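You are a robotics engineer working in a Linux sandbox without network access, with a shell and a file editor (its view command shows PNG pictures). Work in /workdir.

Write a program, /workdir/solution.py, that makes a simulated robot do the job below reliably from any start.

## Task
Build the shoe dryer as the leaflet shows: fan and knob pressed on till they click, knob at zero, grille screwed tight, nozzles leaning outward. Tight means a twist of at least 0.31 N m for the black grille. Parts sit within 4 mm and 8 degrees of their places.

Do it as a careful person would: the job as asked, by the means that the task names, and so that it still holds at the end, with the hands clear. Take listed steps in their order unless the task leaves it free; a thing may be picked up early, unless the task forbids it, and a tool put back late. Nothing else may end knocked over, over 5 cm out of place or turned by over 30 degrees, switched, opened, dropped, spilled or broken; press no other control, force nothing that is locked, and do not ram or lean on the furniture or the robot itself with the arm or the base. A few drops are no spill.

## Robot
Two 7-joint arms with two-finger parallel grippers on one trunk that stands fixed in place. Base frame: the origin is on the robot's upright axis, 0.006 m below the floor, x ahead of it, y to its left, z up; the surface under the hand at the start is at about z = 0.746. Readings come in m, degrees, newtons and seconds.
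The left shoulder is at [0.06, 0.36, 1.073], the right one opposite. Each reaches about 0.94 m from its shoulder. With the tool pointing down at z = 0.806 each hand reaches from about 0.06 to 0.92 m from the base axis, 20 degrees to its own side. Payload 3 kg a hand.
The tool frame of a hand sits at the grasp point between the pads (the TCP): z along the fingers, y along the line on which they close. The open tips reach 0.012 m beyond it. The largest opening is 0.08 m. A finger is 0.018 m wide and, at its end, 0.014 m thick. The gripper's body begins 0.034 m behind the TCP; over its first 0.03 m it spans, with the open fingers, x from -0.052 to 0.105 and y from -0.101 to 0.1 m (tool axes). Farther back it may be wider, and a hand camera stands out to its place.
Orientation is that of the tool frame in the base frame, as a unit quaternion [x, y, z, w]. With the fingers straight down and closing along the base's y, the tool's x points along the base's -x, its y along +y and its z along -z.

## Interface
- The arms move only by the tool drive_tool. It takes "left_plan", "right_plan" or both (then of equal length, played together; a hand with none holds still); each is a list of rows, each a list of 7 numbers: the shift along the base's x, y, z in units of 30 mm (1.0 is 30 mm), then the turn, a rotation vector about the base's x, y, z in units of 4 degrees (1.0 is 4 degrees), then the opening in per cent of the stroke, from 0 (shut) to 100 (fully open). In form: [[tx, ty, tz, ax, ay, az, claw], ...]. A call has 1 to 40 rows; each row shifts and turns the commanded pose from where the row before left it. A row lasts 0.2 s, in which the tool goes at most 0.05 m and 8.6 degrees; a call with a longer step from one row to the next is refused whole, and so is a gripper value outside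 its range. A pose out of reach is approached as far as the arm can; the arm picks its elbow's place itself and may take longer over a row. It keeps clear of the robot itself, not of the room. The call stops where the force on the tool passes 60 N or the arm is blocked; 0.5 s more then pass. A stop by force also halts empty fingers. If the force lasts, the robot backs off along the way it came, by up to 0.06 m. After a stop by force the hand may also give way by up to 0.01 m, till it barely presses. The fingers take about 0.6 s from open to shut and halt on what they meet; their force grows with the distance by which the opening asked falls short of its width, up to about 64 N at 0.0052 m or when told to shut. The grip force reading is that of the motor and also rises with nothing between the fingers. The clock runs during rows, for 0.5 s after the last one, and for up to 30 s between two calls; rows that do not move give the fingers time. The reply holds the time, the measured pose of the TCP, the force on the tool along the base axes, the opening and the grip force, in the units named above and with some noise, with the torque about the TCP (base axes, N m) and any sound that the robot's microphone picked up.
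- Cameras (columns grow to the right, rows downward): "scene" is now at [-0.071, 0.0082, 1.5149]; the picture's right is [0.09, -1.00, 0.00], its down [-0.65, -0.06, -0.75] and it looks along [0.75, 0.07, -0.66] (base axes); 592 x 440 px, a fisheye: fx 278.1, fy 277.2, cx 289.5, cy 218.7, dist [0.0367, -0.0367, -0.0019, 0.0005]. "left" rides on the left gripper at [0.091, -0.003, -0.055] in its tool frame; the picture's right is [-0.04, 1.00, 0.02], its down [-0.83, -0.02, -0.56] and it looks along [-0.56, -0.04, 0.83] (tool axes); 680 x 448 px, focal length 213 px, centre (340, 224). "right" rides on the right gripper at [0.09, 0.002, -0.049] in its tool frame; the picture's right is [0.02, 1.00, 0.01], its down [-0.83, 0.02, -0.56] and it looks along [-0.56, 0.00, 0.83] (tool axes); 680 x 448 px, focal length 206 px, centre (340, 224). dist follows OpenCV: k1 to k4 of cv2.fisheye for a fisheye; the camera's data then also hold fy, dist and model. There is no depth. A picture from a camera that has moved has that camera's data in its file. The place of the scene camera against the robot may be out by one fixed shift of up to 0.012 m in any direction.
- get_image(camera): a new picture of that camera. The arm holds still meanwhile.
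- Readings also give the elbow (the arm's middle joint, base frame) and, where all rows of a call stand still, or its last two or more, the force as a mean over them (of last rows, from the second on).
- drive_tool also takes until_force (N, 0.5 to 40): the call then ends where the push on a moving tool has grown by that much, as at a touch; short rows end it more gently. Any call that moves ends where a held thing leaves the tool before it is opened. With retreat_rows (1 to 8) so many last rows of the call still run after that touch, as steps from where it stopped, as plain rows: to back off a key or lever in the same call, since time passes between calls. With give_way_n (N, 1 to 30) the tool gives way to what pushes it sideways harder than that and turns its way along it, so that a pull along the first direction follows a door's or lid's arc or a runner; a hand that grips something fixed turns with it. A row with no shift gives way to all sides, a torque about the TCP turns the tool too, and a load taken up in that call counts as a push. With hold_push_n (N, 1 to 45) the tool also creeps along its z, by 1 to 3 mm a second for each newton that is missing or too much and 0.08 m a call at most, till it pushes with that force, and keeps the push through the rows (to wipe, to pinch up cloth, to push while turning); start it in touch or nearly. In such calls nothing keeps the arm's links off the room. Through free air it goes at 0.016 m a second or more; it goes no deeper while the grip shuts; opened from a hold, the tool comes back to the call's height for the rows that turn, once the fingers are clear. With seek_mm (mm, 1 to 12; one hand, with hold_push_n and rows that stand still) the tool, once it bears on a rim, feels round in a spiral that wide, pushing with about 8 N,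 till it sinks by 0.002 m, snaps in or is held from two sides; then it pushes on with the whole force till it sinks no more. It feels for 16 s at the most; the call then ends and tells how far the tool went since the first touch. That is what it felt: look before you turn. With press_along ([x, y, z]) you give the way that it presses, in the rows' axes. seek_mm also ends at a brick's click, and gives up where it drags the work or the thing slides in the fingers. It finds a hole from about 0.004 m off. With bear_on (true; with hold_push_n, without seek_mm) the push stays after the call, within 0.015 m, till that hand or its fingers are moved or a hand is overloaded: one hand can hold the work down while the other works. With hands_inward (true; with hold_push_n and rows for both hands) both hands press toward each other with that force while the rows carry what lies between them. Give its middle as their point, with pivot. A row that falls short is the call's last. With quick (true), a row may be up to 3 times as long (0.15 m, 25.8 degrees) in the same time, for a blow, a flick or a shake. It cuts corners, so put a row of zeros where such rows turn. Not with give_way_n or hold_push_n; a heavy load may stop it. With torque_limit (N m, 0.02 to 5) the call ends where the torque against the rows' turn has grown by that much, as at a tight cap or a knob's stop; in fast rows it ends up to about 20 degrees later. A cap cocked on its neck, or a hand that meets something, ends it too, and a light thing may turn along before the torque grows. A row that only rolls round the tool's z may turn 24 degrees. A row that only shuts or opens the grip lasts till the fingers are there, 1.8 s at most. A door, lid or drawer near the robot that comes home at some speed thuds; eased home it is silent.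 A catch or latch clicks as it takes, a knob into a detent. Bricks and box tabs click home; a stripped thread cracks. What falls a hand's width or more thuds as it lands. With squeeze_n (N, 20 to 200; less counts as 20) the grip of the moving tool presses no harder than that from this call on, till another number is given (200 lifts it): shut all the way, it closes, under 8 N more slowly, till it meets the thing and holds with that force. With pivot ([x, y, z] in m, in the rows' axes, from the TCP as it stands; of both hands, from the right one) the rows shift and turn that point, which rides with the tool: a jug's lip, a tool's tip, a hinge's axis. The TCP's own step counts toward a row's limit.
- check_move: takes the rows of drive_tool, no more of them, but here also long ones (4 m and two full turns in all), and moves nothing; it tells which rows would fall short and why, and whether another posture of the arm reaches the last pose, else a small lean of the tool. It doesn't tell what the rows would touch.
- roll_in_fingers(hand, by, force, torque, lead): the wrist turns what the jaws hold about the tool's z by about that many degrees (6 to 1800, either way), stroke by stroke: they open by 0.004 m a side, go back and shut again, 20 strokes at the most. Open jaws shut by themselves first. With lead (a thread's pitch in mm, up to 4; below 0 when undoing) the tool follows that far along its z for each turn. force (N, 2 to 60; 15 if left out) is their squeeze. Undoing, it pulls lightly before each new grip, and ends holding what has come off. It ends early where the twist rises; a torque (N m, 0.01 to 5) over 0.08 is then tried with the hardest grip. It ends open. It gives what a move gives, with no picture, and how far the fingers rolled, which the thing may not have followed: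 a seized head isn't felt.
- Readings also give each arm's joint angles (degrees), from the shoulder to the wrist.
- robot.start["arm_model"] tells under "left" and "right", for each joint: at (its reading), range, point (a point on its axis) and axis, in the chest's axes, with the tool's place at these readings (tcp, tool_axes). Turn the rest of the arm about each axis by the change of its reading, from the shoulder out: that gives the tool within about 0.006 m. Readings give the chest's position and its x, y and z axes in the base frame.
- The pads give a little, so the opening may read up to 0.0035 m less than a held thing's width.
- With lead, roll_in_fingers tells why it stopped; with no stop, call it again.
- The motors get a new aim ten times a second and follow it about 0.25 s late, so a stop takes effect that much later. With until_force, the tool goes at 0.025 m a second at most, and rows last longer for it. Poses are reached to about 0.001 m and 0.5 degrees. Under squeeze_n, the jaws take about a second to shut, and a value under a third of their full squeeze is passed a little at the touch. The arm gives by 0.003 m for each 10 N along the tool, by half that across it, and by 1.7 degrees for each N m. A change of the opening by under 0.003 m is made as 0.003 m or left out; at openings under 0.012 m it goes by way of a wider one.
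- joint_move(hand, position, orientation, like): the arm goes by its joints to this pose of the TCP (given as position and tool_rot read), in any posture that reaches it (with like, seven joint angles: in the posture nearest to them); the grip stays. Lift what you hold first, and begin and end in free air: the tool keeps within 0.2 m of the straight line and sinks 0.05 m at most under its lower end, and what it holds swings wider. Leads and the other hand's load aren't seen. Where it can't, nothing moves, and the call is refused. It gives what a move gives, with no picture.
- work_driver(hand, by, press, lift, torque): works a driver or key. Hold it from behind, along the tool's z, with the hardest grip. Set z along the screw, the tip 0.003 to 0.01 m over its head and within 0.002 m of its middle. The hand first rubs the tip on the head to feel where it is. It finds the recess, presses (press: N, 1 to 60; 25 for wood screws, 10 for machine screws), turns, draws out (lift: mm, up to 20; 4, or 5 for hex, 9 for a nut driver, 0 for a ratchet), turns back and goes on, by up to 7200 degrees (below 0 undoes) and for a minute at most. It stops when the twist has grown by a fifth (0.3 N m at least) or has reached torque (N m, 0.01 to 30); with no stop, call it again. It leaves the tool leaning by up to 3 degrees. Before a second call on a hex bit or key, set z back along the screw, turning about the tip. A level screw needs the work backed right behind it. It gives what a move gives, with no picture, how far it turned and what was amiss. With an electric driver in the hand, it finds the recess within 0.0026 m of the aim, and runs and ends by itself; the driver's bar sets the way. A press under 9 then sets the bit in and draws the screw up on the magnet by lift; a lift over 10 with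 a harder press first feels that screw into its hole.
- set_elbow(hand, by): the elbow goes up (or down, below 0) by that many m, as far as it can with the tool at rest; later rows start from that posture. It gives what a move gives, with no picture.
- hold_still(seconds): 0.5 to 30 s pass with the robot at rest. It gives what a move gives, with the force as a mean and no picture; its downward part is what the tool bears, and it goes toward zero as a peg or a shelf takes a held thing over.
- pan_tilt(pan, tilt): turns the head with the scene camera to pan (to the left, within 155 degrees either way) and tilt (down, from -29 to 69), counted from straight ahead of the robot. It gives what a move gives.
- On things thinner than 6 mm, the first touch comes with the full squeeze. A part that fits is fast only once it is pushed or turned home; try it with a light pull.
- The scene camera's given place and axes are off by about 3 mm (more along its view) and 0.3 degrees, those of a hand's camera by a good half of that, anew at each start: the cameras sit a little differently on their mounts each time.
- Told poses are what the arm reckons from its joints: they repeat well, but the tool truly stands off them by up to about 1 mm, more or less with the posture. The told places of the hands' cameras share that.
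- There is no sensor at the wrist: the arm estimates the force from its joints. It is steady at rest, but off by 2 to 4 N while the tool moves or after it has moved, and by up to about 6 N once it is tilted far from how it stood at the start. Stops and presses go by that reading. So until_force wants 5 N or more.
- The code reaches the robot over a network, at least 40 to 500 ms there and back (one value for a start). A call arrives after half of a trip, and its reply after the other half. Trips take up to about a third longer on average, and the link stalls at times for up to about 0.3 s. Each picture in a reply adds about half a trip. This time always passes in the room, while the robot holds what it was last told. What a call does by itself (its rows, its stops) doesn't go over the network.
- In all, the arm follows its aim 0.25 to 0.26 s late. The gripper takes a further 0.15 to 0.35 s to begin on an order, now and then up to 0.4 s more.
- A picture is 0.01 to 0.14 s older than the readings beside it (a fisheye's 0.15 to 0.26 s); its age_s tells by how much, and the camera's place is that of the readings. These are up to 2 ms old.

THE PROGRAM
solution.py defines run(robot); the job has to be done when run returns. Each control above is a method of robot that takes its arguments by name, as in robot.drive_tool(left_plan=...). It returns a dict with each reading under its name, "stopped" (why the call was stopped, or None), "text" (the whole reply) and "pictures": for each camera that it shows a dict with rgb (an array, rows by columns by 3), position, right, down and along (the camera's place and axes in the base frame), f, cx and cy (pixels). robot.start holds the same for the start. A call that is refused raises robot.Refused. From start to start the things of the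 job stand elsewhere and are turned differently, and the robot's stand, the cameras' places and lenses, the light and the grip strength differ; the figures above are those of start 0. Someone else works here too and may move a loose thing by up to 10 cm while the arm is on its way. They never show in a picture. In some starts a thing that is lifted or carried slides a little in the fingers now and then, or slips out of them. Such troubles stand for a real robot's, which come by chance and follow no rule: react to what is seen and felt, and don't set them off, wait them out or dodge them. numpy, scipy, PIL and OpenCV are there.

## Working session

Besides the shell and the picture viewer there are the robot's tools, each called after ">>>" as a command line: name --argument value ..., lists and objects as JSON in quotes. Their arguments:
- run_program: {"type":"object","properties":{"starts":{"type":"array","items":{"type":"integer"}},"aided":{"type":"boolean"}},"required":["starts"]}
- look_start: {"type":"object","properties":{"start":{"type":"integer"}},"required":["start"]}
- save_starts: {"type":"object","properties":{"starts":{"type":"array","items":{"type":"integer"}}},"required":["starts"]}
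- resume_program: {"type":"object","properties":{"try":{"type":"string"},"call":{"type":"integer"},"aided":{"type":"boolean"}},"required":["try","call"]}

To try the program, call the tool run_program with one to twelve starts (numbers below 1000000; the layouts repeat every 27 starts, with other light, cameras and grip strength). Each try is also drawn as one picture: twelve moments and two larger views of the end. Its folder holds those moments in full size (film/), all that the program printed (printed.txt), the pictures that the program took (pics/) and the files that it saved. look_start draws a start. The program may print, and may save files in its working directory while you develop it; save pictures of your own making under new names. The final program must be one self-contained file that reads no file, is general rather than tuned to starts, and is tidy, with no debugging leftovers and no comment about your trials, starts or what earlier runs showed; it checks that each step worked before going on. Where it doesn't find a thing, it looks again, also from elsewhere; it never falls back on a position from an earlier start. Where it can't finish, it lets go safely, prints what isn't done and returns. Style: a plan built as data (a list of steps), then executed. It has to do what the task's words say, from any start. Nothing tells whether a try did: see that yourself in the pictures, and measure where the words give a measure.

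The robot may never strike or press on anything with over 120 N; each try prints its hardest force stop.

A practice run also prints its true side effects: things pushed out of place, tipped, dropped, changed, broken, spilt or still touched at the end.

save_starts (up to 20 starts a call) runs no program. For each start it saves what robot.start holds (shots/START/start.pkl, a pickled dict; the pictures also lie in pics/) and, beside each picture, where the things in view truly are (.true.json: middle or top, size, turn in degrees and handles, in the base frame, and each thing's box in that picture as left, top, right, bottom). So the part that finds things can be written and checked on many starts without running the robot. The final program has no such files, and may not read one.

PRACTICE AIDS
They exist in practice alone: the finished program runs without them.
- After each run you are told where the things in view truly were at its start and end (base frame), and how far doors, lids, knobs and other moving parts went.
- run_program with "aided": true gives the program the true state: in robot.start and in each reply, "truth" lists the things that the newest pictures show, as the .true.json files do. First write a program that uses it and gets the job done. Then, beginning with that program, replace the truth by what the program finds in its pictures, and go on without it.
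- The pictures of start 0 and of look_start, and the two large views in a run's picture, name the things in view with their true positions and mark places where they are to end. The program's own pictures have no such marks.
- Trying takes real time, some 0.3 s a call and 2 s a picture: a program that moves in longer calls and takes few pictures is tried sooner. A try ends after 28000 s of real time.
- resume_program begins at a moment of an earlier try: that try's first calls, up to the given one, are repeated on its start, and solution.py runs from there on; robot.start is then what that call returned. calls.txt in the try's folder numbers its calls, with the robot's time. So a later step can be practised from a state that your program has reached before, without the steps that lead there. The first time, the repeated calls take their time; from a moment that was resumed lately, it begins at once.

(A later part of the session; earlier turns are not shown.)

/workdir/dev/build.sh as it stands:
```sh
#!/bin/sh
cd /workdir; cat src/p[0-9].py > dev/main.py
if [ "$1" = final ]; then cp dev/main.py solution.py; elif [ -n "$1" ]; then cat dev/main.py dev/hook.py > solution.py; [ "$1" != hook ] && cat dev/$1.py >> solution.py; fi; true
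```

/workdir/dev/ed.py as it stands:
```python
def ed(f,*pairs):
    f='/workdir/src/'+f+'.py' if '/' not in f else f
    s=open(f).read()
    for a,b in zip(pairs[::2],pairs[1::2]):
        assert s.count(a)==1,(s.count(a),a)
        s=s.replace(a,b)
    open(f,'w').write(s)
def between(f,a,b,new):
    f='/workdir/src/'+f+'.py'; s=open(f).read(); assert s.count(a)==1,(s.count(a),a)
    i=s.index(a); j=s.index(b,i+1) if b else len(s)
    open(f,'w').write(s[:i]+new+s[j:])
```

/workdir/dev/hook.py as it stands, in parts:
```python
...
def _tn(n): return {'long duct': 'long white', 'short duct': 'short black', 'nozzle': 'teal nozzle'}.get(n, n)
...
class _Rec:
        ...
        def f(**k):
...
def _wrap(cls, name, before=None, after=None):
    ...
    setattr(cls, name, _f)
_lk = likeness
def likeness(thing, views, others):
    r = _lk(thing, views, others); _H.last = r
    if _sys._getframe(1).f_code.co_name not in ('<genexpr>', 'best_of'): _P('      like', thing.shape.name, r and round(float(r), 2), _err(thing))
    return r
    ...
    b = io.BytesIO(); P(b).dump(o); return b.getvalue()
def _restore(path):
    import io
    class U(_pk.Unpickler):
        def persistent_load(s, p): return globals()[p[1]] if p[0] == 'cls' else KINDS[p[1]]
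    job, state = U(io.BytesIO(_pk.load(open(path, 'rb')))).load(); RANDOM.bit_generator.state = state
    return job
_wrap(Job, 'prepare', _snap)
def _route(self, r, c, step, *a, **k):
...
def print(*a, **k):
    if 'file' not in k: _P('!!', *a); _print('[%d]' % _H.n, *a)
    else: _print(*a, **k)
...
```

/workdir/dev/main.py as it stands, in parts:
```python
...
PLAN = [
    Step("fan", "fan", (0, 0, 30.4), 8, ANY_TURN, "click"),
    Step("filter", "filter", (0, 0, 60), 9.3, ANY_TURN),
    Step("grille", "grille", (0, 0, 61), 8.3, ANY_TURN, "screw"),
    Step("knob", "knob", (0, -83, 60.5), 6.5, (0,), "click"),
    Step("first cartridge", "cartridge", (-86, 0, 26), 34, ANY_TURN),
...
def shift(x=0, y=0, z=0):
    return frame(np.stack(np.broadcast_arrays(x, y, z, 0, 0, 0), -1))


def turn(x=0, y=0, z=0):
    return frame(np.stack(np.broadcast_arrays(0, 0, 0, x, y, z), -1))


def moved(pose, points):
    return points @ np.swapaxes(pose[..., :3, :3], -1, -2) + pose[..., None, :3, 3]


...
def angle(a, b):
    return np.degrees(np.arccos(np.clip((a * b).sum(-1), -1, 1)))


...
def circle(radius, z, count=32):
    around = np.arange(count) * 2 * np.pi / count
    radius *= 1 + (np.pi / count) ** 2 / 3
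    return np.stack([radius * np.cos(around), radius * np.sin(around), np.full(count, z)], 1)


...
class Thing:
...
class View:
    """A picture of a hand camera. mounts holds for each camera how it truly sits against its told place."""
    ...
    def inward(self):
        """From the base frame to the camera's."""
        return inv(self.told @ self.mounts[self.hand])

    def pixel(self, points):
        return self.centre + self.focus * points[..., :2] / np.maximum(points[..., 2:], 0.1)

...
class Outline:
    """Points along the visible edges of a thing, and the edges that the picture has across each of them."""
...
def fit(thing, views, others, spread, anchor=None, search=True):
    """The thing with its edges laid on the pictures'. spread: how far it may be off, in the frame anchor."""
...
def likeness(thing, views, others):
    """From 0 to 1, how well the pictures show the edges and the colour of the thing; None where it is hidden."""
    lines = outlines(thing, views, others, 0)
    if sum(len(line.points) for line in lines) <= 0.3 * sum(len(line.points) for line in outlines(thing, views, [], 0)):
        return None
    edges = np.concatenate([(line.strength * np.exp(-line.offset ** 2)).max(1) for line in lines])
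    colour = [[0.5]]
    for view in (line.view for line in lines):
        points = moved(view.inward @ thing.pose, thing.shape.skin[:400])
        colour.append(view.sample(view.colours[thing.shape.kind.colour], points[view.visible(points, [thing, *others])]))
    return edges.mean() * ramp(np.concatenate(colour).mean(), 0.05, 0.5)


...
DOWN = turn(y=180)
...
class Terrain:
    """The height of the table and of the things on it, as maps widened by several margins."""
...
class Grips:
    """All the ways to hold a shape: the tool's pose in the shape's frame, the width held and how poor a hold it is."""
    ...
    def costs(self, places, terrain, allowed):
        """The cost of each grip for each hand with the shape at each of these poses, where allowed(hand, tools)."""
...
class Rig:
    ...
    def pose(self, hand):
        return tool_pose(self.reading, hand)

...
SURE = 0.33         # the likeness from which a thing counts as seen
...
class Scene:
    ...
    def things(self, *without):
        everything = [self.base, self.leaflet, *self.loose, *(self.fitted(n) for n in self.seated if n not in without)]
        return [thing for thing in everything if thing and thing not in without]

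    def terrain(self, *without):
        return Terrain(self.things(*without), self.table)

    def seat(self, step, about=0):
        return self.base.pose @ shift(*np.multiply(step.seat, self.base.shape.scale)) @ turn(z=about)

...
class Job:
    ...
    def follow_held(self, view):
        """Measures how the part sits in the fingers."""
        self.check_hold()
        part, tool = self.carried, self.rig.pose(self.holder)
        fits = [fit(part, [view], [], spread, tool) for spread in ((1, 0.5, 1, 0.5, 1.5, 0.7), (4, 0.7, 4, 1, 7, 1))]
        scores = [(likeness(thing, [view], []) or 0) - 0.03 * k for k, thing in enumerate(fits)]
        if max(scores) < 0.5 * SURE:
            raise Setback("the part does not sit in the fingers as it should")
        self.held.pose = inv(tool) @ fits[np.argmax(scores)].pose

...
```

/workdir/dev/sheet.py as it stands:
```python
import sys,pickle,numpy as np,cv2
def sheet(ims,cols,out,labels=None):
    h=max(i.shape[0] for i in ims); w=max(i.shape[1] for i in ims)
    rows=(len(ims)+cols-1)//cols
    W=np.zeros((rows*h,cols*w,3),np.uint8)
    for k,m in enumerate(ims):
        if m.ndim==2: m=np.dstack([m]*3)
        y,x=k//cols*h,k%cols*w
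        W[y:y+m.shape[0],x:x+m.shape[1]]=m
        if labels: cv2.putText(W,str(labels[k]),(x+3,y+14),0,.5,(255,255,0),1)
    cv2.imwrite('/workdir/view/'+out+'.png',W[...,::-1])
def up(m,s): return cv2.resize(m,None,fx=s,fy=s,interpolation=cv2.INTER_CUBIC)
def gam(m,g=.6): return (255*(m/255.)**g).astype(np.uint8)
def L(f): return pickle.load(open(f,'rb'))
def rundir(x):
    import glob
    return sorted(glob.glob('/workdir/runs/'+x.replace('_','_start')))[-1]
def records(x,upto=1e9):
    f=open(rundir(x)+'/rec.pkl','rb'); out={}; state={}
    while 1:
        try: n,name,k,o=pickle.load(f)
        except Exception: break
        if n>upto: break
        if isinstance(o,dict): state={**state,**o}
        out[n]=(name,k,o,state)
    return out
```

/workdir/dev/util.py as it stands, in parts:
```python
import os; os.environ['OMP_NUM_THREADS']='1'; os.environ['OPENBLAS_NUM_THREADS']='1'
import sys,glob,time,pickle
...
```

View /workdir/view/a.png

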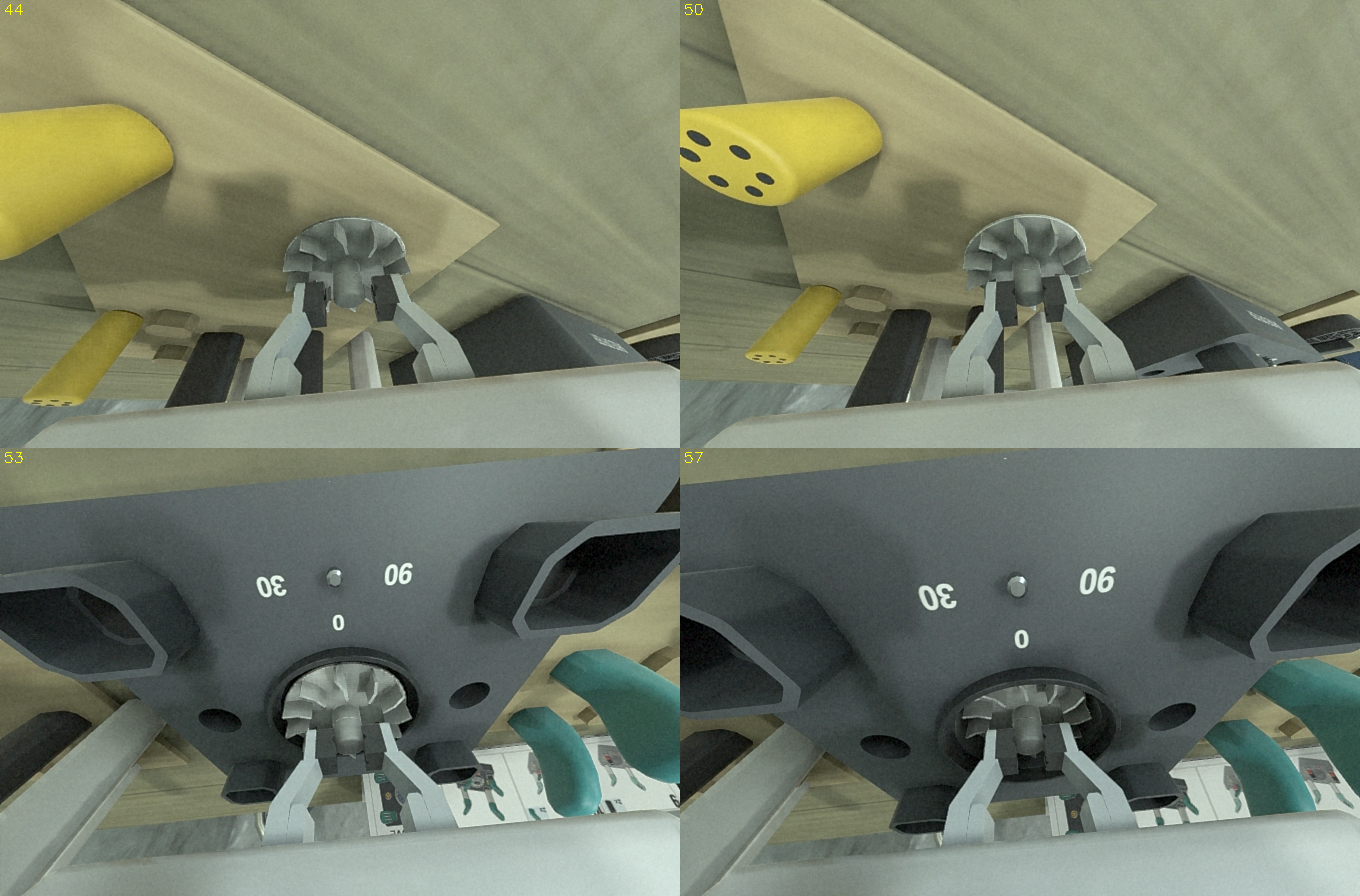

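```bash
cd /workdir && head -16 runs/013_start10/calls.txt | cut -c1-200; tail -3 runs/013_start10/calls.txt | cut -c1-200
```

```text
1 1.3 s drive_tool
2 2.2 s drive_tool
3 4.7 s drive_tool
4 6.0 s drive_tool
5 6.2 s get_image
6 6.5 s get_image
7 9.1 s drive_tool
8 9.9 s drive_tool
9 13.3 s drive_tool
10 14.9 s drive_tool
11 15.1 s get_image
12 18.6 s drive_tool
13 18.8 s get_image
14 22.5 s drive_tool
15 22.7 s get_image
16 25.4 s drive_tool
404 596.9 s drive_tool
405 598.8 s drive_tool
406 602.7 s drive_tool
```

```bash
cd /workdir/dev && python - <<'EOF'
from ed import *
ed('p2','''def likeness(thing, views, others):''','''def likeness(thing, views, others, coloured=True):''',
'''    for view in (line.view for line in lines):''','''    for view in (line.view for line in lines if coloured):''')
ed('p4','''        part, tool = self.carried, self.rig.pose(self.holder)
        fits = [fit(part, [view], [], spread, tool)''','''        part, tool, others = self.carried, self.rig.pose(self.holder), self.scene.things()
        fits = [fit(part, [view], others, spread, tool)''',
'''(likeness(thing, [view], []) or 0) - 0.03 * k''','''(likeness(thing, [view], others, False) or SURE) - 0.03 * k''')
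ed('/workdir/dev/hook.py','def likeness(thing, views, others):\n    r = _lk(thing, views, others)','def likeness(thing, *a, **k):\n    r = _lk(thing, *a, **k)')
EOF
./build.sh hook
```

```text
(no output)
```

>>> run_program --starts '[10,19]' --aided true

```text
start 10: the program ran to its end; ended at 1394 s after 1094 calls; force stops 0; side effects: none; picture: runs/014_start10/film.png
truly, at the start (base frame, m): shoe dryer base middle [0.702, 0.073, 0.784], turned -89.0 degrees; short black duct middle [0.739, -0.191, 0.791], turned 92.0 degrees; teal nozzle middle [0.809, 0.446, 0.802], turned -3.0 degrees; short black duct middle [0.772, -0.256, 0.791], turned -69.0 degrees; teal nozzle middle [0.694, 0.418, 0.802], turned -155.0 degrees; long white duct middle [0.83, -0.211, 0.819], turned 77.0 degrees; teal nozzle middle [0.804, 0.28, 0.802], turned -91.0 degrees; long white duct middle [0.744, -0.121, 0.811], turned -133.0 degrees; teal nozzle middle [0.727, 0.282, 0.802], turned -91.0 degrees; yellow charcoal cartridge middle [0.756, -0.325, 0.777], turned -20.0 degrees; yellow charcoal cartridge middle [0.609, -0.31, 0.777], turned -88.0 degrees; blue filter middle [0.533, 0.426, 0.761], turned -146.0 degrees; white fan wheel middle [0.633, -0.208, 0.766], turned -88.0 degrees; black grille middle [0.596, 0.295, 0.77], turned 152.0 degrees; orange timer knob middle [0.606, 0.387, 0.762], turned -24.0 degrees; nozzle board middle [0.681, 0.339, 0.756], turned -91.0 degrees
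truly, at the end (base frame, m): shoe dryer base middle [0.702, 0.074, 0.784], turned -90.0 degrees; short black duct middle [0.739, -0.191, 0.791], turned 92.0 degrees; teal nozzle middle [0.809, 0.446, 0.802], turned -3.0 degrees; short black duct middle [0.772, -0.256, 0.791], turned -69.0 degrees; teal nozzle middle [0.694, 0.418, 0.802], turned -155.0 degrees; long white duct middle [0.83, -0.211, 0.819], turned 77.0 degrees; teal nozzle middle [0.804, 0.281, 0.802], turned -91.0 degrees; long white duct middle [0.744, -0.121, 0.811], turned -133.0 degrees; teal nozzle middle [0.727, 0.282, 0.802], turned -91.0 degrees; yellow charcoal cartridge middle [0.756, -0.325, 0.777], turned -20.0 degrees; yellow charcoal cartridge middle [0.473, -0.007, 0.77], turned -180.0 degrees; blue filter middle [0.703, 0.074, 0.809], turned -168.0 degrees; black grille middle [0.702, 0.074, 0.818], turned -177.0 degrees; orange timer knob middle [0.626, 0.074, 0.81], turned -89.0 degrees
[297] first cartridge: the part does not go in
[383] first cartridge: the part does not go in
[470] first cartridge: the part does not go in
[559] first cartridge: the part does not go in
[645] first cartridge: the part does not go in
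[735] first cartridge: the part does not go in
[823] first cartridge: the part does not go in
[910] first cartridge: the part does not go in
[998] first cartridge: the part does not go in
[1086] first cartridge: the part does not go in
[1094] Not done: first cartridge, second cartridge, first long duct, second long duct, first high nozzle, second high nozzle, first short duct, second short duct, first low nozzle, second low nozzle
[1094] time 1393.4 cpu 62

start 19: the program ran to its end; ended at 340 s after 249 calls; force stops 0; side effects: none; picture: runs/014_start19/film.png
truly, at the start (base frame, m): shoe dryer base middle [0.681, 0.14, 0.775], turned -89.0 degrees; short black duct middle [0.742, -0.26, 0.782], turned -110.0 degrees; teal nozzle middle [0.786, 0.45, 0.793], turned 84.0 degrees; short black duct middle [0.809, -0.168, 0.782], turned -48.0 degrees; teal nozzle middle [0.716, 0.456, 0.793], turned 84.0 degrees; long white duct middle [0.728, -0.07, 0.81], turned 174.0 degrees; teal nozzle middle [0.776, 0.34, 0.793], turned -96.0 degrees; long white duct middle [0.748, -0.149, 0.81], turned -123.0 degrees; teal nozzle middle [0.705, 0.347, 0.793], turned -96.0 degrees; yellow charcoal cartridge middle [0.68, -0.233, 0.768], turned -88.0 degrees; yellow charcoal cartridge middle [0.619, -0.235, 0.768], turned -88.0 degrees; blue filter middle [0.594, 0.523, 0.752], turned 113.0 degrees; white fan wheel middle [0.643, -0.132, 0.757], turned -88.0 degrees; black grille middle [0.535, 0.375, 0.761], turned -97.0 degrees; orange timer knob middle [0.653, 0.445, 0.753], turned 92.0 degrees; duct board middle [0.719, -0.166, 0.746], turned -88.0 degrees
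truly, at the end (base frame, m): shoe dryer base middle [0.681, 0.14, 0.775], turned -89.0 degrees; short black duct middle [0.742, -0.26, 0.782], turned -110.0 degrees; teal nozzle middle [0.786, 0.45, 0.793], turned 84.0 degrees; short black duct middle [0.809, -0.168, 0.782], turned -48.0 degrees; teal nozzle middle [0.716, 0.457, 0.793], turned 84.0 degrees; long white duct middle [0.728, -0.07, 0.81], turned 174.0 degrees; teal nozzle middle [0.776, 0.34, 0.793], turned -96.0 degrees; long white duct middle [0.748, -0.149, 0.81], turned -123.0 degrees; teal nozzle middle [0.705, 0.347, 0.793], turned -96.0 degrees; yellow charcoal cartridge middle [0.68, -0.233, 0.768], turned -88.0 degrees; yellow charcoal cartridge middle [0.619, -0.235, 0.768], turned -88.0 degrees; blue filter middle [0.681, 0.14, 0.8], turned 97.0 degrees; black grille middle [0.681, 0.14, 0.809], turned -147.0 degrees; orange timer knob middle [0.603, 0.138, 0.802], turned -87.0 degrees
[237] knob: no click
[247] knob: no click
[247] knob: no click
[247] knob: no click
[247] knob: no click
[247] knob: no click
[247] knob: no click
[247] knob: no click
[247] knob: no click
[247] knob: no click
[249] Not done: knob, first cartridge, second cartridge, first long duct, second long duct, first high nozzle, second high nozzle, first short duct, second short duct, first low nozzle, second low nozzle
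[249] time 340.1 cpu 36
```

```bash
cd /workdir && cat > dev/lg.sh <<'EOF'
#!/bin/bash
# lg.sh RUN_START FROM TO [grep -v pattern]
d=$(ls -d /workdir/runs/${1/_/_start} | tail -1)
awk -v a=$2 -v b=$3 '/^ +[0-9]+ /{n=$1} n>=a&&n<=b' $d/log.txt | grep -Ev "${4:-ZZZ}" | sed -E 's/ +/ /g; s/\[ /[/g; s/ \]/]/g; s/stopped in row ([0-9]+) \((right|left) hand\): /STOP\1 /; s/the force on the tool changed by as much as was asked.*/force/' | cut -c1-${W:-190}
EOF
chmod +x dev/lg.sh; dev/lg.sh 014_10 57 262 'reach/drive|img|travel/drive'
```

```text
 like fan 0.51 err [0.2 -0.2 0.2] yaw 2 tilt 0.2/0
 like fan 0.51 err [0.1 -0.2 0.2] yaw 2 tilt 0.3/0
 held moved [0.4 0.4 0.4 -0. 0.2 0.2]
 like base 0.57 err [0.7 0.1 1.7] yaw -0 tilt 0.1/0
 base moved [-0.1 0. -0.1 -0. 0. -0.] True
 64 t114 R insert/lower/drive 4 [-0.5 -0.1 -17.7] until_force=6 -> [704.4 72.8 809.6] F [1.6 -0.8 1.1] Tz 0.04 w14.8 STOP2 force
 like fan 0.51 err [0.5 0. -0.3] yaw 2 tilt 0.4/1
 like fan 0.5 err [0.5 0. -0.3] yaw 2 tilt 0.4/1
 held moved [-0.4 -0.4 -0.1 0.2 0.4 0.2]
 like base 0.6 err [0.8 -0.2 1.9] yaw -0 tilt 0.1/0
 base moved [0.1 -0.3 0.2 -0. 0. -0.] True
 66 t115 R insert/drive 2 [0. 0. 5.] -> [704.8 73. 814.7] F [1.2 -0.5 -0.3] Tz 0.0 w14.8
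 70 t119 R insert/lower/drive 4 [0.4 -0.5 -17.4] until_force=6 -> [704.1 72.5 801.4] F [2.5 1. 0.1] Tz 0.1 w14.8 STOP4 force
 like fan None err [0.1 -0.1 -0.5] yaw 2 tilt 0.7/0
 like fan None err [0.4 -0.1 -0.6] yaw 2 tilt 1.3/0
 held moved [0.1 0.3 1. -0.2 -0.6 0.2]
 like base 0.58 err [0.6 -0.1 1.8] yaw -0 tilt 0.1/0
 base moved [-0.2 0.2 -0.1 -0. -0. 0.] True
 72 t122 R insert/push 6 [0. 0. 0.] hold_push_n=15 -> [704.2 72.7 800.9] F [-2.2 -3.1 14.9] Tz 0.14 w14.8
 73 t124 R insert/push 6 [0. 0. 0.] hold_push_n=30 -> [703.9 72.6 799.7] F [-10.9 -8.5 30.2] Tz 0.12 w14.8 heard: snap
 74 t125 R insert/unload/push 3 [0. 0. 0.] hold_push_n=2 -> [703.9 72.5 799.7] F [1.5 0. 2.7] Tz 0.09 w14.8
 75 t126 R insert/release/grip 1 [0. 0. 0.] -> [703.7 72.9 799.6] F [2.7 1.9 4.1] Tz 0.07 w24.7
 76 t128 R insert/release/drive 3 [-0. -0. 33.8] -> [703.9 71.7 832.6] F [2.2 -0.3 0.1] Tz -0.05 w24.9
== STEP filter 0 call 76 t 127.7 cpu 28
 ROUTE filter [531.5 425.6 762.7] pick left g43 lean10 insert left g43 lean10
 like filter 0.8 err [-1.1 -0.2 1.5] yaw 0 tilt 0.1/0
 86 t143 L pick/lower/drive 3 [0.4 0.1 -14.3] until_force=6 -> [533. 425.8 773.] F [0. 0.1 0.7] Tz 0.16 w23.6
 like filter 0.72 err [-1.2 -0.2 1.7] yaw -0 tilt 0.0/0
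 89 t145 L pick/close_on/grip 1 [0. 0. 0.] -> [533.5 425.9 773.4] F [1.9 0. 0.4] Tz 0.06 w12.0
 90 t147 L pick/drive 3 [0. 0. 20.] -> [533.4 425.9 793.8] F [0.7 -0.5 -1.9] Tz 0.01 w12.0
 like filter 0.75 err [-0.6 0.3 1.2] yaw 0 tilt 0.3/0
 like filter 0.75 err [-0.6 0.3 1.2] yaw 0 tilt 0.3/0
 held moved [0.5 0.4 -0.1 0.3 0.1 0.2]
 like filter 0.75 err [-0.5 -0.7 1.5] yaw -0 tilt 0.3/0
 like filter 0.75 err [-0.5 -0.7 1.6] yaw 0 tilt 0.3/0
 held moved [-0.2 -0.4 -0.5 0. -0. 0.1]
 like base 0.66 err [-0.2 -0.1 2.5] yaw -0 tilt 0.1/0
 base moved [-0.8 -0.1 0.7 0. 0. 0.] True
 like filter 0.77 err [-0.5 0.4 0.7] yaw -0 tilt 0.2/0
 like filter 0.77 err [-0.5 0.4 0.7] yaw 0 tilt 0.3/0
 held moved [-0.3 0.1 0.8 -0.2 0. -0.1]
 like base 0.63 err [0. 0.1 2.4] yaw -0 tilt 0.1/0
 base moved [0.2 0.2 -0.1 0. 0. 0.] True
 105 t162 L insert/lower/drive 4 [0.6 -0.5 -18.5] until_force=6 -> [704. 72.2 820.8] F [0.1 -0.2 2.2] Tz 0.09 w12.0 STOP4 force
 like filter 0.79 err [-0.3 -0.1 0.6] yaw -0 tilt 0.1/0
 like filter 0.79 err [-0.3 -0.2 0.6] yaw -0 tilt 0.1/0
 held moved [-0.3 0.1 0.2 -0.1 -0.2 0.1]
 like base 0.61 err [0.1 0.1 2.3] yaw -0 tilt 0.1/0
 base moved [0. 0.1 -0.1 0. 0. -0.] True
 107 t164 L insert/unload/push 3 [0. 0. 0.] hold_push_n=2 -> [704. 72.1 820.8] F [0.3 -0.3 1.6] Tz 0.09 w12.0
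 108 t165 L insert/release/grip 1 [0. 0. 0.] -> [704. 72.1 820.8] F [0.3 -0.3 1.6] Tz 0.09 w22.0
 109 t167 L insert/release/drive 3 [-0. 0. 30.8] -> [703.6 71.7 852.] F [-0.4 -1. -2.2] Tz -0.09 w22.0
== STEP grille 0 call 109 t 166.6 cpu 29
 ROUTE grille [594.7 295.4 770.1] pick left g0 lean0 insert left g0 lean0
 like grille 0.47 err [-1. 0.1 -1.2] yaw 0 tilt 0.1/0
 116 t176 L pick/lower/drive 4 [-0.5 -0.5 -17.2] until_force=6 -> [595.6 295.5 786.4] F [1.5 0.8 0.4] Tz 0.08 w22.0
 like grille 0.45 err [-1. 0.3 -0.6] yaw 0 tilt 0.3/0
 120 t179 L pick/close_on/grip 1 [0. 0. 0.] -> [595.1 295.4 786.4] F [-0.7 0.2 0.4] Tz 0.05 w10.8
 121 t181 L pick/drive 3 [0. 0. 20.] -> [594.7 295.2 806.9] F [1.1 0.6 -1.9] Tz 0.04 w10.8
 like grille 0.49 err [-0.1 -0.1 -1.1] yaw 0 tilt 0.2/0
 like grille 0.49 err [-0.1 -0.1 -1.1] yaw 0 tilt 0.2/0
 held moved [-0.6 -0.1 0. 0.1 -0.6 0.]
 like grille 0.42 err [-0. 0.2 -1.1] yaw -0 tilt 0.1/0
 like grille 0.42 err [-0. 0.2 -1.1] yaw -0 tilt 0.1/0
 held moved [-0. 0.2 -0.1 -0. 0.1 -0.]
 like base 0.64 err [-0.2 0.3 2.3] yaw -0 tilt 0.2/0
 base moved [-0.3 0.2 -0. 0. 0. 0.] True
 like grille 0.41 err [-0.3 0.3 -0.6] yaw -0 tilt 0.6/0
 like grille 0.41 err [-0.3 0.3 -0.6] yaw -0 tilt 0.7/0
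 held moved [0.5 -0.1 -0.1 -0. 0.2 -0.]
 like base 0.66 err [-0.1 0.3 2.3] yaw -0 tilt 0.2/0
 base moved [0.1 -0. -0. 0. 0. 0.] True
 137 t196 L insert/lower/drive 4 [0.4 -0.6 -18.4] until_force=6 -> [702. 73.3 837.2] F [1.6 -0.3 1.9] Tz 0.13 w10.8 STOP4 force
 like grille 0.4 err [-0.9 0.3 -0.3] yaw -0 tilt 0.0/0
 like grille 0.4 err [-0.9 0.3 -0.3] yaw -0 tilt 0.0/0
 held moved [-0.2 0. -0.3 0.2 -0.2 -0.1]
 like base 0.63 err [-1.1 0.4 2.4] yaw -0 tilt 0.2/0
 base moved [0. 0.1 0.2 0. 0. -0.] True
 139 t198 L insert/unload/push 3 [0. 0. 0.] hold_push_n=2 -> [702. 73.3 837.2] F [1.6 -0.1 1.8] Tz 0.11 w10.8
 140 t199 L insert/release/grip 1 [0. 0. 0.] -> [701.9 73.3 837.2] F [1.5 -0.1 1.7] Tz 0.1 w20.9
 141 t200 L insert/release/drive 3 [0. -0. 34.2] -> [701.4 72.8 871.7] F [2.2 1. -1.4] Tz 0.11 w20.9
 like base 0.63 err [-1.1 0.4 2.2] yaw -0 tilt 0.2/0
 base moved [0. 0. -0.2 0. 0. -0.] True
 148 t207 L screw/lower/drive 4 [0.1 -0.7 -16.1] until_force=6 -> [702. 73.2 838.] F [-0.7 -0.3 0.7] Tz 0.14 w20.9
 149 t208 L screw/grip 1 [0. 0. 0.] -> [702.1 73.3 838.2] F [-0.5 0.3 0.9] Tz 0.16 w10.8
 150 t210 L screw/push 3 [0. 0. 0.] hold_push_n=20 -> [702.1 73.3 838.1] F [-8.3 4.3 19.4] Tz 0.14 w10.8
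 151 t218 L screw 40 [0. 0. 0.] hold_push_n=20 torque_limit=0.55 -> [702.4 73. 837.1] F [-7.3 4.8 19.6] Tz 0.21 w10.8
 152 t227 L screw 40 [0. 0. 0.] hold_push_n=20 torque_limit=0.55 -> [702.2 73.2 836.2] F [-5.8 6.4 19.1] Tz 0.17 w10.8
 153 t231 L screw 18 [0. 0. 0.] hold_push_n=20 torque_limit=0.55 -> [702.2 73.1 835.8] F [-5.6 5. 18.4] Tz 0.18 w10.8
 154 t232 L screw/unload/push 3 [0. 0. 0.] hold_push_n=2 -> [702.1 73.2 835.9] F [-0.1 1.3 3.2] Tz 0.22 w10.8
 155 t234 L screw/grip 1 [0. 0. 0.] -> [702. 73. 835.3] F [1.9 1.2 -0.1] Tz 0.08 w20.9
 156 t235 L screw/drive 3 [0. 0. 30.] -> [702. 73. 865.3] F [0.5 -0.3 -0.6] Tz -0.01 w20.9
 like base 0.65 err [-0.1 0.1 2.3] yaw -0 tilt 0.2/0
 base moved [-0.1 -0.3 0.1 0. 0. 0.] True
 163 t246 L screw/lower/drive 4 [0.3 -0.7 -16.] until_force=6 -> [702. 72.1 836.2] F [0.6 1.5 1.7] Tz 0.08 w20.9
 164 t247 L screw/grip 1 [0. 0. 0.] -> [702.1 72.4 835.7] F [0.1 1.4 2.1] Tz 0.11 w10.8
 165 t249 L screw/push 3 [0. 0. 0.] hold_push_n=20 -> [702.1 72.4 835.7] F [-7.5 5.5 20.7] Tz 0.11 w10.8
 166 t257 L screw 40 [0. 0. 0.] hold_push_n=20 torque_limit=0.55 -> [701.3 72.4 834.7] F [-9.6 5.2 20.] Tz 0.25 w10.8
 167 t264 L screw 40 [0. 0. 0.] hold_push_n=20 torque_limit=0.55 -> [702.3 72.3 834.3] F [1. 0. 0.8] Tz 0.07 w10.8 STOP29 the torque grew by the amount asked; the commanded pose is now the m
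 168 t265 L screw/unload/push 3 [0. 0. 0.] hold_push_n=2 -> [702.3 72.3 834.3] F [0.2 0.5 3.1] Tz 0.09 w10.8
 169 t266 L screw/grip 1 [0. 0. 0.] -> [702.5 72.4 833.] F [0.8 1.1 0.5] Tz 0.19 w20.9
 170 t268 L screw/drive 3 [0. 0. 30.] -> [702.4 72.9 862.9] F [1.2 0.9 -2.3] Tz -0.05 w20.9
== STEP knob 0 call 170 t 267.5 cpu 31
 ROUTE knob [604.5 386.7 763.2] pick left g97 lean10 insert left g97 lean10
 like knob 0.62 err [-0.4 0.3 0.3] yaw -1 tilt 0.1/0
 177 t281 L pick/lower/drive 4 [0.4 0.2 -18.4] until_force=6 -> [605.3 387. 770.7] F [1.1 1. 1.5] Tz 0.16 w35.0
 like knob 0.46 err [-0.3 0.8 -0.] yaw -1 tilt 0.1/0
 182 t285 L pick/close_on/grip 1 [0. 0. 0.] -> [605.2 387.4 770.6] F [0.9 1.3 1.1] Tz -0.06 w24.5
 183 t286 L pick/drive 3 [0. 0. 20.] -> [605.3 387.4 789.6] F [0.5 0.9 -1.] Tz -0.08 w24.5
 like knob 0.51 err [0.7 2.1 -0.1] yaw -1 tilt 0.4/0
 like knob 0.52 err [0.6 2. -0.1] yaw -1 tilt 0.5/0
 held moved [-0.3 0.3 -0.8 -0.1 0.4 0.]
 like knob 0.62 err [0.9 0.3 -0.4] yaw -0 tilt 0.3/0
 like knob 0.61 err [1.1 0.3 -0.5] yaw -0 tilt 0.4/0
 held moved [-0.2 0.2 0.8 -0. -0.5 -0.]
 like base 0.62 err [-0. 0.7 2.] yaw -0 tilt 0.2/0
 base moved [1.1 -0.4 -0.4 -0. 0. -0.7] True
 like knob 0.62 err [1.7 0.3 -0.4] yaw -1 tilt 0.1/0
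 like knob 0.62 err [1.7 0.3 -0.4] yaw -1 tilt 0.1/0
 held moved [-0. -0. 0. -0. -0. -0.]
 like base 0.58 err [-0.1 0.6 2.2] yaw -0 tilt 0.2/0
 base moved [-0.1 -0.1 0.2 -0. 0. 0.] True
 199 t302 L insert/lower/drive 4 [-0.1 -0.4 -16.5] until_force=6 -> [625.9 73.5 825.6] F [2.3 0.5 0.4] Tz 0.01 w24.5 STOP3 force
 like knob 0.61 err [2.2 0.2 -0.7] yaw -1 tilt 0.8/1
 like knob 0.6 err [2.3 0.2 -0.8] yaw -1 tilt 0.9/1
 held moved [-0.4 -0.4 -0.1 0.1 -0.8 -0.]
 like base 0.57 err [-0.2 0.7 2.1] yaw -0 tilt 0.2/0
 base moved [-0.1 0.1 -0.1 -0. 0. -0.1] True
 201 t303 L insert/drive 2 [0. 0. 5.] -> [625.6 73.2 830.5] F [2.3 1.2 -0.9] Tz 0.02 w24.5
 205 t307 L insert/lower/drive 4 [-0.8 0. -15.3] until_force=6 -> [626.4 72.7 825.3] F [1.6 -0.4 2.4] Tz 0.13 w24.5 STOP3 force
 like knob 0.63 err [1.4 -0.1 -1.1] yaw -1 tilt 0.2/0
 like knob 0.63 err [1.4 -0.1 -1.1] yaw -1 tilt 0.2/0
 held moved [0.1 0.5 0.1 -0. -0.3 -0.1]
 like base 0.6 err [-0.3 0.8 2.] yaw -0 tilt 0.2/0
 base moved [-0.1 0.1 -0.1 -0. -0. 0.] True
 207 t309 L insert/drive 2 [0. 0. 5.] -> [625.1 72.8 830.7] F [-0.3 1.4 -1.9] Tz -0.06 w24.5
 211 t313 L insert/lower/drive 4 [-0.2 -0.1 -15.9] until_force=6 -> [623.6 72.7 825.9] F [1.6 1.3 0.] Tz 0.02 w24.5 STOP3 force
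 like knob 0.62 err [1.3 -0.3 -0.6] yaw -0 tilt 0.4/0
 like knob 0.62 err [1.2 -0.3 -0.5] yaw -0 tilt 0.4/0
 held moved [0.2 -0.1 0.1 -0. -0.5 -0.]
 like base 0.59 err [-0.5 0.8 2.] yaw -0 tilt 0.2/0
 base moved [-0.2 -0. -0.1 0. 0. -0.] True
 213 t314 L insert/drive 2 [0. 0. 5.] -> [623.5 72.6 830.8] F [2.1 -0.3 0.1] Tz -0.12 w24.5
 217 t319 L insert/lower/drive 4 [0.2 0.2 -16.] until_force=6 -> [627.4 72.9 819.] F [1.6 0.9 1.] Tz 0.0 w24.5 STOP4 force
 like knob 0.61 err [1.2 -0.3 -0.5] yaw -1 tilt 0.4/0
 like knob 0.61 err [1.3 -0.4 -0.5] yaw -1 tilt 0.4/0
 held moved [-0.2 -0.3 -0. 0.1 0.1 0.]
 like base 0.56 err [-0.4 0.7 2.] yaw -0 tilt 0.2/0
 base moved [0.1 -0.1 0. -0. 0. 0.] True
 219 t321 L insert/push 6 [0. 0. 0.] hold_push_n=15 -> [627.5 72.7 818.8] F [-3.5 4.4 14.6] Tz 0.01 w24.5
 220 t323 L insert/push 6 [0. 0. 0.] hold_push_n=30 -> [627.4 72.7 818.7] F [-7.8 8.3 30.2] Tz -0.02 w24.5
 221 t325 L insert/push 6 [0. 0. 0.] hold_push_n=45 -> [627.3 72.8 817.5] F [-12. 10.5 41.7] Tz 0.04 w24.5 heard: snap
 222 t326 L insert/unload/push 3 [0. 0. 0.] hold_push_n=2 -> [627.3 72.8 817.5] F [-0.1 1.4 3.] Tz -0.03 w24.5
 223 t328 L insert/release/grip 1 [0. 0. 0.] -> [627.3 72.8 816.5] F [0.8 0.9 2.6] Tz 0.08 w34.6
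 224 t329 L insert/release/drive 3 [0. -0. 35.5] -> [626.3 73. 852.4] F [1.7 1.1 -1.4] Tz 0.01 w34.6
== STEP first cartridge 0 call 224 t 328.9 cpu 33
 ROUTE cartridge [608.6 -310.3 777.4] pick right g172 lean10 insert right g172 lean10
 like cartridge 0.72 err [-1.2 -0.4 -0.2] yaw 0 tilt 0.1/0
 233 t344 R pick/lower/drive 4 [0. 0.8 -19.3] until_force=6 -> [608.8 -310.4 799.7] F [2.4 0.4 1.4] Tz 0.15 w32.9
 like cartridge 0.73 err [-1.4 -0.3 -0.3] yaw -0 tilt 0.2/0
 237 t348 R pick/close_on/grip 1 [0. 0. 0.] -> [608.7 -310.3 799.] F [3.4 -0.9 -0.4] Tz 0.01 w22.0
 238 t349 R pick/drive 3 [0. 0. 20.] -> [608.7 -310.4 819.] F [2.5 1.1 -0.2] Tz 0.16 w22.0
 like cartridge 0.81 err [-1.7 0. 0.2] yaw 0 tilt 2.6/0
 like cartridge 0.82 err [-2. 0.3 -0.] yaw -0 tilt 3.3/0
 held moved [0.6 -0.3 -0.7 0.1 2.8 -0.]
 like cartridge 0.64 err [1.1 -0. 1.1] yaw 0 tilt 3.4/3
 like cartridge 0.67 err [1.8 0.8 0.3] yaw 0 tilt 5.3/3
 held moved [1.9 0.2 -1.2 -0.2 3.4 0.1]
 like base 0.49 err [0.5 -0.2 2.] yaw -0 tilt 0.1/0
 base moved [0.9 -0.9 -0. -0. -0. -0.] True
 like cartridge 0.67 err [1.6 1.1 0.] yaw -0 tilt 0.5/6
 like cartridge 0.69 err [1.9 1.4 -0.1] yaw 0 tilt 0.8/6
 held moved [-0.9 -0.4 0.8 -0. -0.1 0.1]
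 like base 0.52 err [0.7 -0.1 1.8] yaw -0 tilt 0.1/0
 base moved [0.2 0.1 -0.2 -0. -0. 0.] True
 253 t365 R insert/lower/drive 9 [-0.1 0.6 -41.7] until_force=6 -> [701.3 148.2 843.4] F [3. 0.5 1.3] Tz 0.22 w22.0 STOP4 force
 like cartridge 0.61 err [1.7 0.9 -0.1] yaw 0 tilt 1.0/6
 like cartridge 0.63 err [2. 1.1 0.2] yaw 0 tilt 4.4/6
 held moved [0.7 0.2 -0.2 -0.2 0.9 0.1]
 like base 0.51 err [0.6 -0.2 1.9] yaw -0 tilt 0.1/0
 base moved [-0.1 -0.1 0.1 -0. -0. 0.] True
 255 t366 R insert/drive 2 [0. 0. 5.] -> [701.5 148. 848.8] F [1.8 -1.8 -0.2] Tz 0.13 w22.0
 259 t370 R insert/lower/drive 9 [0.6 -0. -42.1] until_force=6 -> [700.9 148.2 842.5] F [4.2 -1.6 -1.3] Tz 0.29 w21.9 STOP4 force
 like cartridge 0.63 err [1.3 0.2 0.7] yaw 0 tilt 0.3/7
 like cartridge 0.6 err [1.2 0.1 0.6] yaw 0 tilt 0.9/7
 held moved [0.3 0.5 0.3 -0.2 0.1 0.1]
 like base 0.51 err [0.5 0.2 1.8] yaw -0 tilt 0.1/0
 base moved [-0.1 0.3 -0.1 -0. -0. 0.] True
 261 t372 R insert/drive 2 [0. 0. 5.] -> [700.9 148.5 847.6] F [1.8 -0.5 1.1] Tz 0.06 w21.9
```

```bash
cd /workdir/dev && cat > rp.py <<'EOF'
"""replay helpers: job=replay('014_10',snap,upto) runs the current code on recorded replies"""
import os; os.environ['OMP_NUM_THREADS']='1'; os.environ['OPENBLAS_NUM_THREADS']='1'
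import sys,glob,time,pickle
from sheet import *
exec(compile(open('/workdir/dev/main.py').read(),'/workdir/dev/main.py','exec'))
exec(open('/workdir/dev/hook.py').read().split("_lk = likeness")[0])
_s=open('/workdir/dev/hook.py').read(); exec(_s[_s.index('def _restore'):_s.index("_wrap(Job, 'prepare'")])
np.set_printoptions(precision=2)
def snap(x,n):
    d=rundir(x); k=max(k for k in (int(f.split('snap')[1][:-4]) for f in glob.glob(d+'/snap*.pkl')) if k<=n)
    return _restore(f'{d}/snap{k}.pkl')
def view(R,n,job):
    name,k,o,st=R[n]; v=View(k['camera'],o['pictures'][k['camera']],st,job.rig.mounts); v.truth=o.get('truth'); return v
def true_thing(v,shape,near):
    c=[x for x in v.truth if _tn(shape.name) in x['name']]; x=min(c,key=lambda x:norm(np.array(x['centre'])*1000-near))
    return Thing(shape,shift(*np.array(x['centre'])*1000)@turn(z=x['yaw'])@shift(*-shape.middle))
def draw(v,things,z=1,crop=None,size=300,others=None,pad=12):
    lo=np.zeros(2,int); m=gam(v.rgb,.7)
    if crop is not None:
        uv=v.pixel(moved(v.inward@crop.pose,crop.shape.corners)); lo=np.clip(uv.min(0)-pad,0,[650,420]).astype(int); hi=np.clip(uv.max(0)+pad,lo+20,[680,448]).astype(int)
        m=m[lo[1]:hi[1],lo[0]:hi[0]]; z=size/max(hi-lo)
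    m=cv2.resize(m,None,fx=z,fy=z,interpolation=cv2.INTER_CUBIC)
    for t in things:
        o=Outline(t,v,[x for x in (others or things) if x is not t],0)
        for q in (v.pixel(o.points)-lo+.5)*z-.5: cv2.circle(m,tuple(np.round(q).astype(int).tolist()),0 if z<2.5 else 1,(255,0,0) if t.shape.name!='knob' else (0,0,255),-1)
    return m
EOF
python - <<'EOF'
from rp import *
R=records('014_10',300); j=snap('014_10',100); S=j.scene.shapes
ims=[]
for kind,a,b in(('knob',170,200),('cartridge',224,255)):
    for n in [n for n in range(a,b) if R[n][0]=='get_image'][:4]:
        v=view(R,n,j); t=true_thing(v,S[kind],v.tool[:3,3]); f=fit(t,[v],[],(1,1,1,0,0,3)); print(n,f.middle-t.middle)
        ims.append(draw(v,[f],crop=f,size=440))
sheet(ims,4,'a')
EOF
```

```text
173 [-0.13  0.83 -0.28]
178 [-0.19  1.05 -0.05]
184 [0.41 1.66 0.15]
188 [ 0.63  0.29 -0.33]
229 [-1.27 -0.36 -0.33]
234 [-1.05 -0.45 -0.19]
239 [-1.39 -0.02 -0.07]
242 [ 1.4   0.48 -0.04]
```

View /workdir/view/a.png

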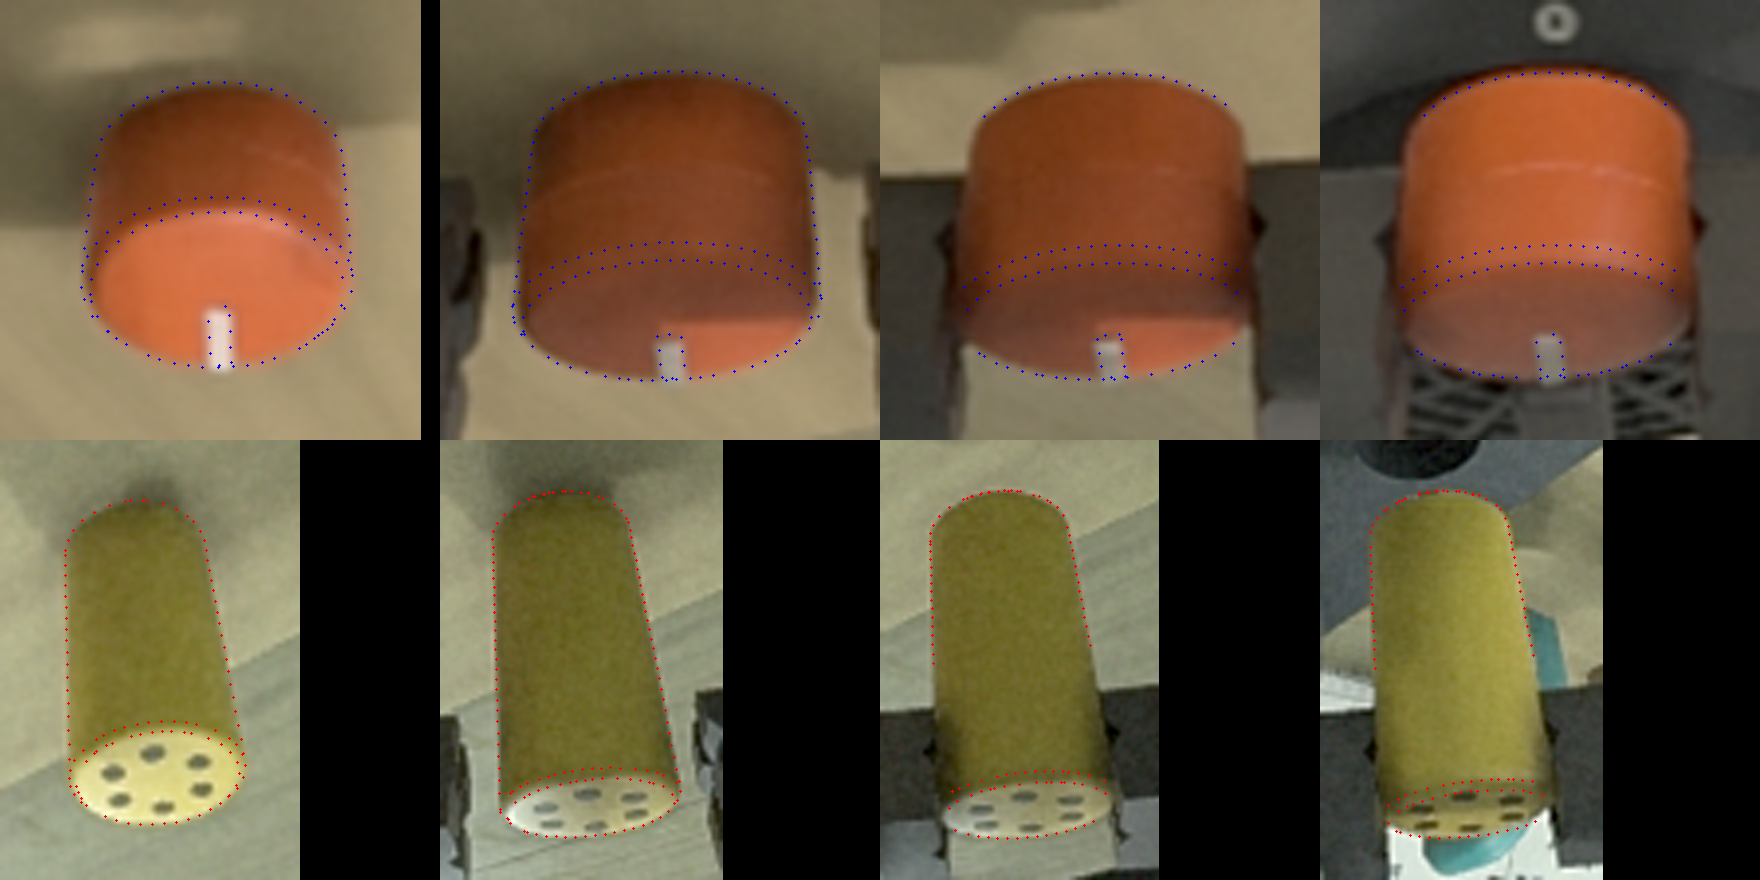

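```bash
cd /workdir/dev && python - <<'EOF'
from rp import *
j=snap('014_10',100); sc=j.scene
for kind in('filter','knob','cartridge','grille','fan','nozzle','long duct','short duct'):
    g=Grips(sc.shapes[kind]); lean=angle(g.poses[:,:3,2],DOWN[:3,2]).round()
    print(kind,len(lean),dict(zip(*[x.astype(int).tolist() for x in np.unique(lean,return_counts=True)])))
j=snap('014_10',76); sc=j.scene
for kind,st in (('filter',1),('knob',3),('cartridge',4)):
    g=Grips(sc.shapes[kind]); lean=angle(g.poses[:,:3,2],DOWN[:3,2]).round(); p=[t for t in sc.loose if t.shape.name==kind][-1]
    i=np.flatnonzero(lean==0)[:12]
    print(kind,g.costs([p.pose],Terrain(sc.things(p),min(p.foot,sc.table+8)),from_above)[0][:,i],g.costs(sc.seat(PLAN[st],PLAN[st].turns),sc.terrain(),from_above).min(0)[:,i],g.askew[i],sep='\n')
EOF
```

```text
filter 60 {0: 12, 10: 24, 20: 24}
knob 336 {0: 12, 10: 24, 20: 24, 30: 24, 40: 24, 60: 24, 70: 24, 80: 24, 90: 24, 100: 24, 110: 24, 120: 24, 140: 24, 160: 24, 180: 12}
cartridge 528 {0: 12, 10: 24, 20: 24, 30: 24, 40: 48, 60: 48, 70: 48, 80: 48, 90: 48, 100: 48, 110: 48, 120: 48, 140: 24, 160: 24, 180: 12}
grille 12 {0: 2, 10: 4, 20: 4, 30: 2}
fan 180 {0: 12, 10: 24, 20: 24, 30: 24, 40: 24, 60: 24, 70: 24, 80: 24}
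nozzle 192 {0: 6, 10: 10, 20: 10, 30: 11, 40: 12, 60: 14, 70: 16, 80: 19, 90: 18, 100: 18, 110: 18, 120: 16, 140: 8, 160: 10, 180: 6}
long duct 317 {0: 8, 10: 16, 20: 16, 30: 16, 40: 16, 60: 20, 70: 25, 80: 38, 90: 40, 100: 38, 110: 24, 120: 20, 140: 16, 160: 16, 180: 8}
short duct 384 {0: 12, 10: 16, 20: 16, 30: 16, 40: 20, 60: 30, 70: 38, 80: 40, 90: 40, 100: 40, 110: 38, 120: 30, 140: 20, 160: 16, 180: 12}
filter
[[1.68  inf 2.34 1.27 1.21 1.15 1.09 1.03 0.97 0.97 1.03 1.09]
 [ inf  inf  inf  inf  inf  inf  inf  inf  inf  inf  inf  inf]]
[[0.01 0.01 0.01 0.01 0.01 0.01 0.01 0.01 0.01 0.01 0.01 0.01]
 [0.01 0.01 0.01 0.01 0.01 0.01 0.01 0.01 0.01 0.01 0.01 0.01]]
[0. 0. 0. 0. 0. 0. 0. 0. 0. 0. 0. 0.]
knob
[[2.54  inf  inf  inf  inf  inf  inf  inf  inf  inf  inf  inf]
 [ inf  inf  inf  inf  inf  inf  inf  inf  inf  inf  inf  inf]]
[[ inf  inf 0.41 0.07 0.13  inf  inf  inf 0.81 0.32 0.26  inf]
 [ inf  inf 0.52 0.07 0.01  inf  inf  inf 0.61 0.29 0.35  inf]]
[0. 0. 0. 0. 0. 0. 0. 0. 0. 0. 0. 0.]
cartridge
[[ inf  inf  inf  inf  inf  inf  inf  inf  inf  inf  inf  inf]
 [0.44 0.38 0.32 0.35 0.41 0.47 0.53 0.59 0.65  inf  inf 0.65]]
[[0.08 0.08 0.08 0.08 0.08 0.08 0.08 0.08 0.08 0.08 0.08 0.08]
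 [ inf  inf  inf  inf  inf  inf  inf  inf  inf  inf  inf  inf]]
[0. 0. 0. 0. 0. 0. 0. 0. 0. 0. 0. 0.]
```

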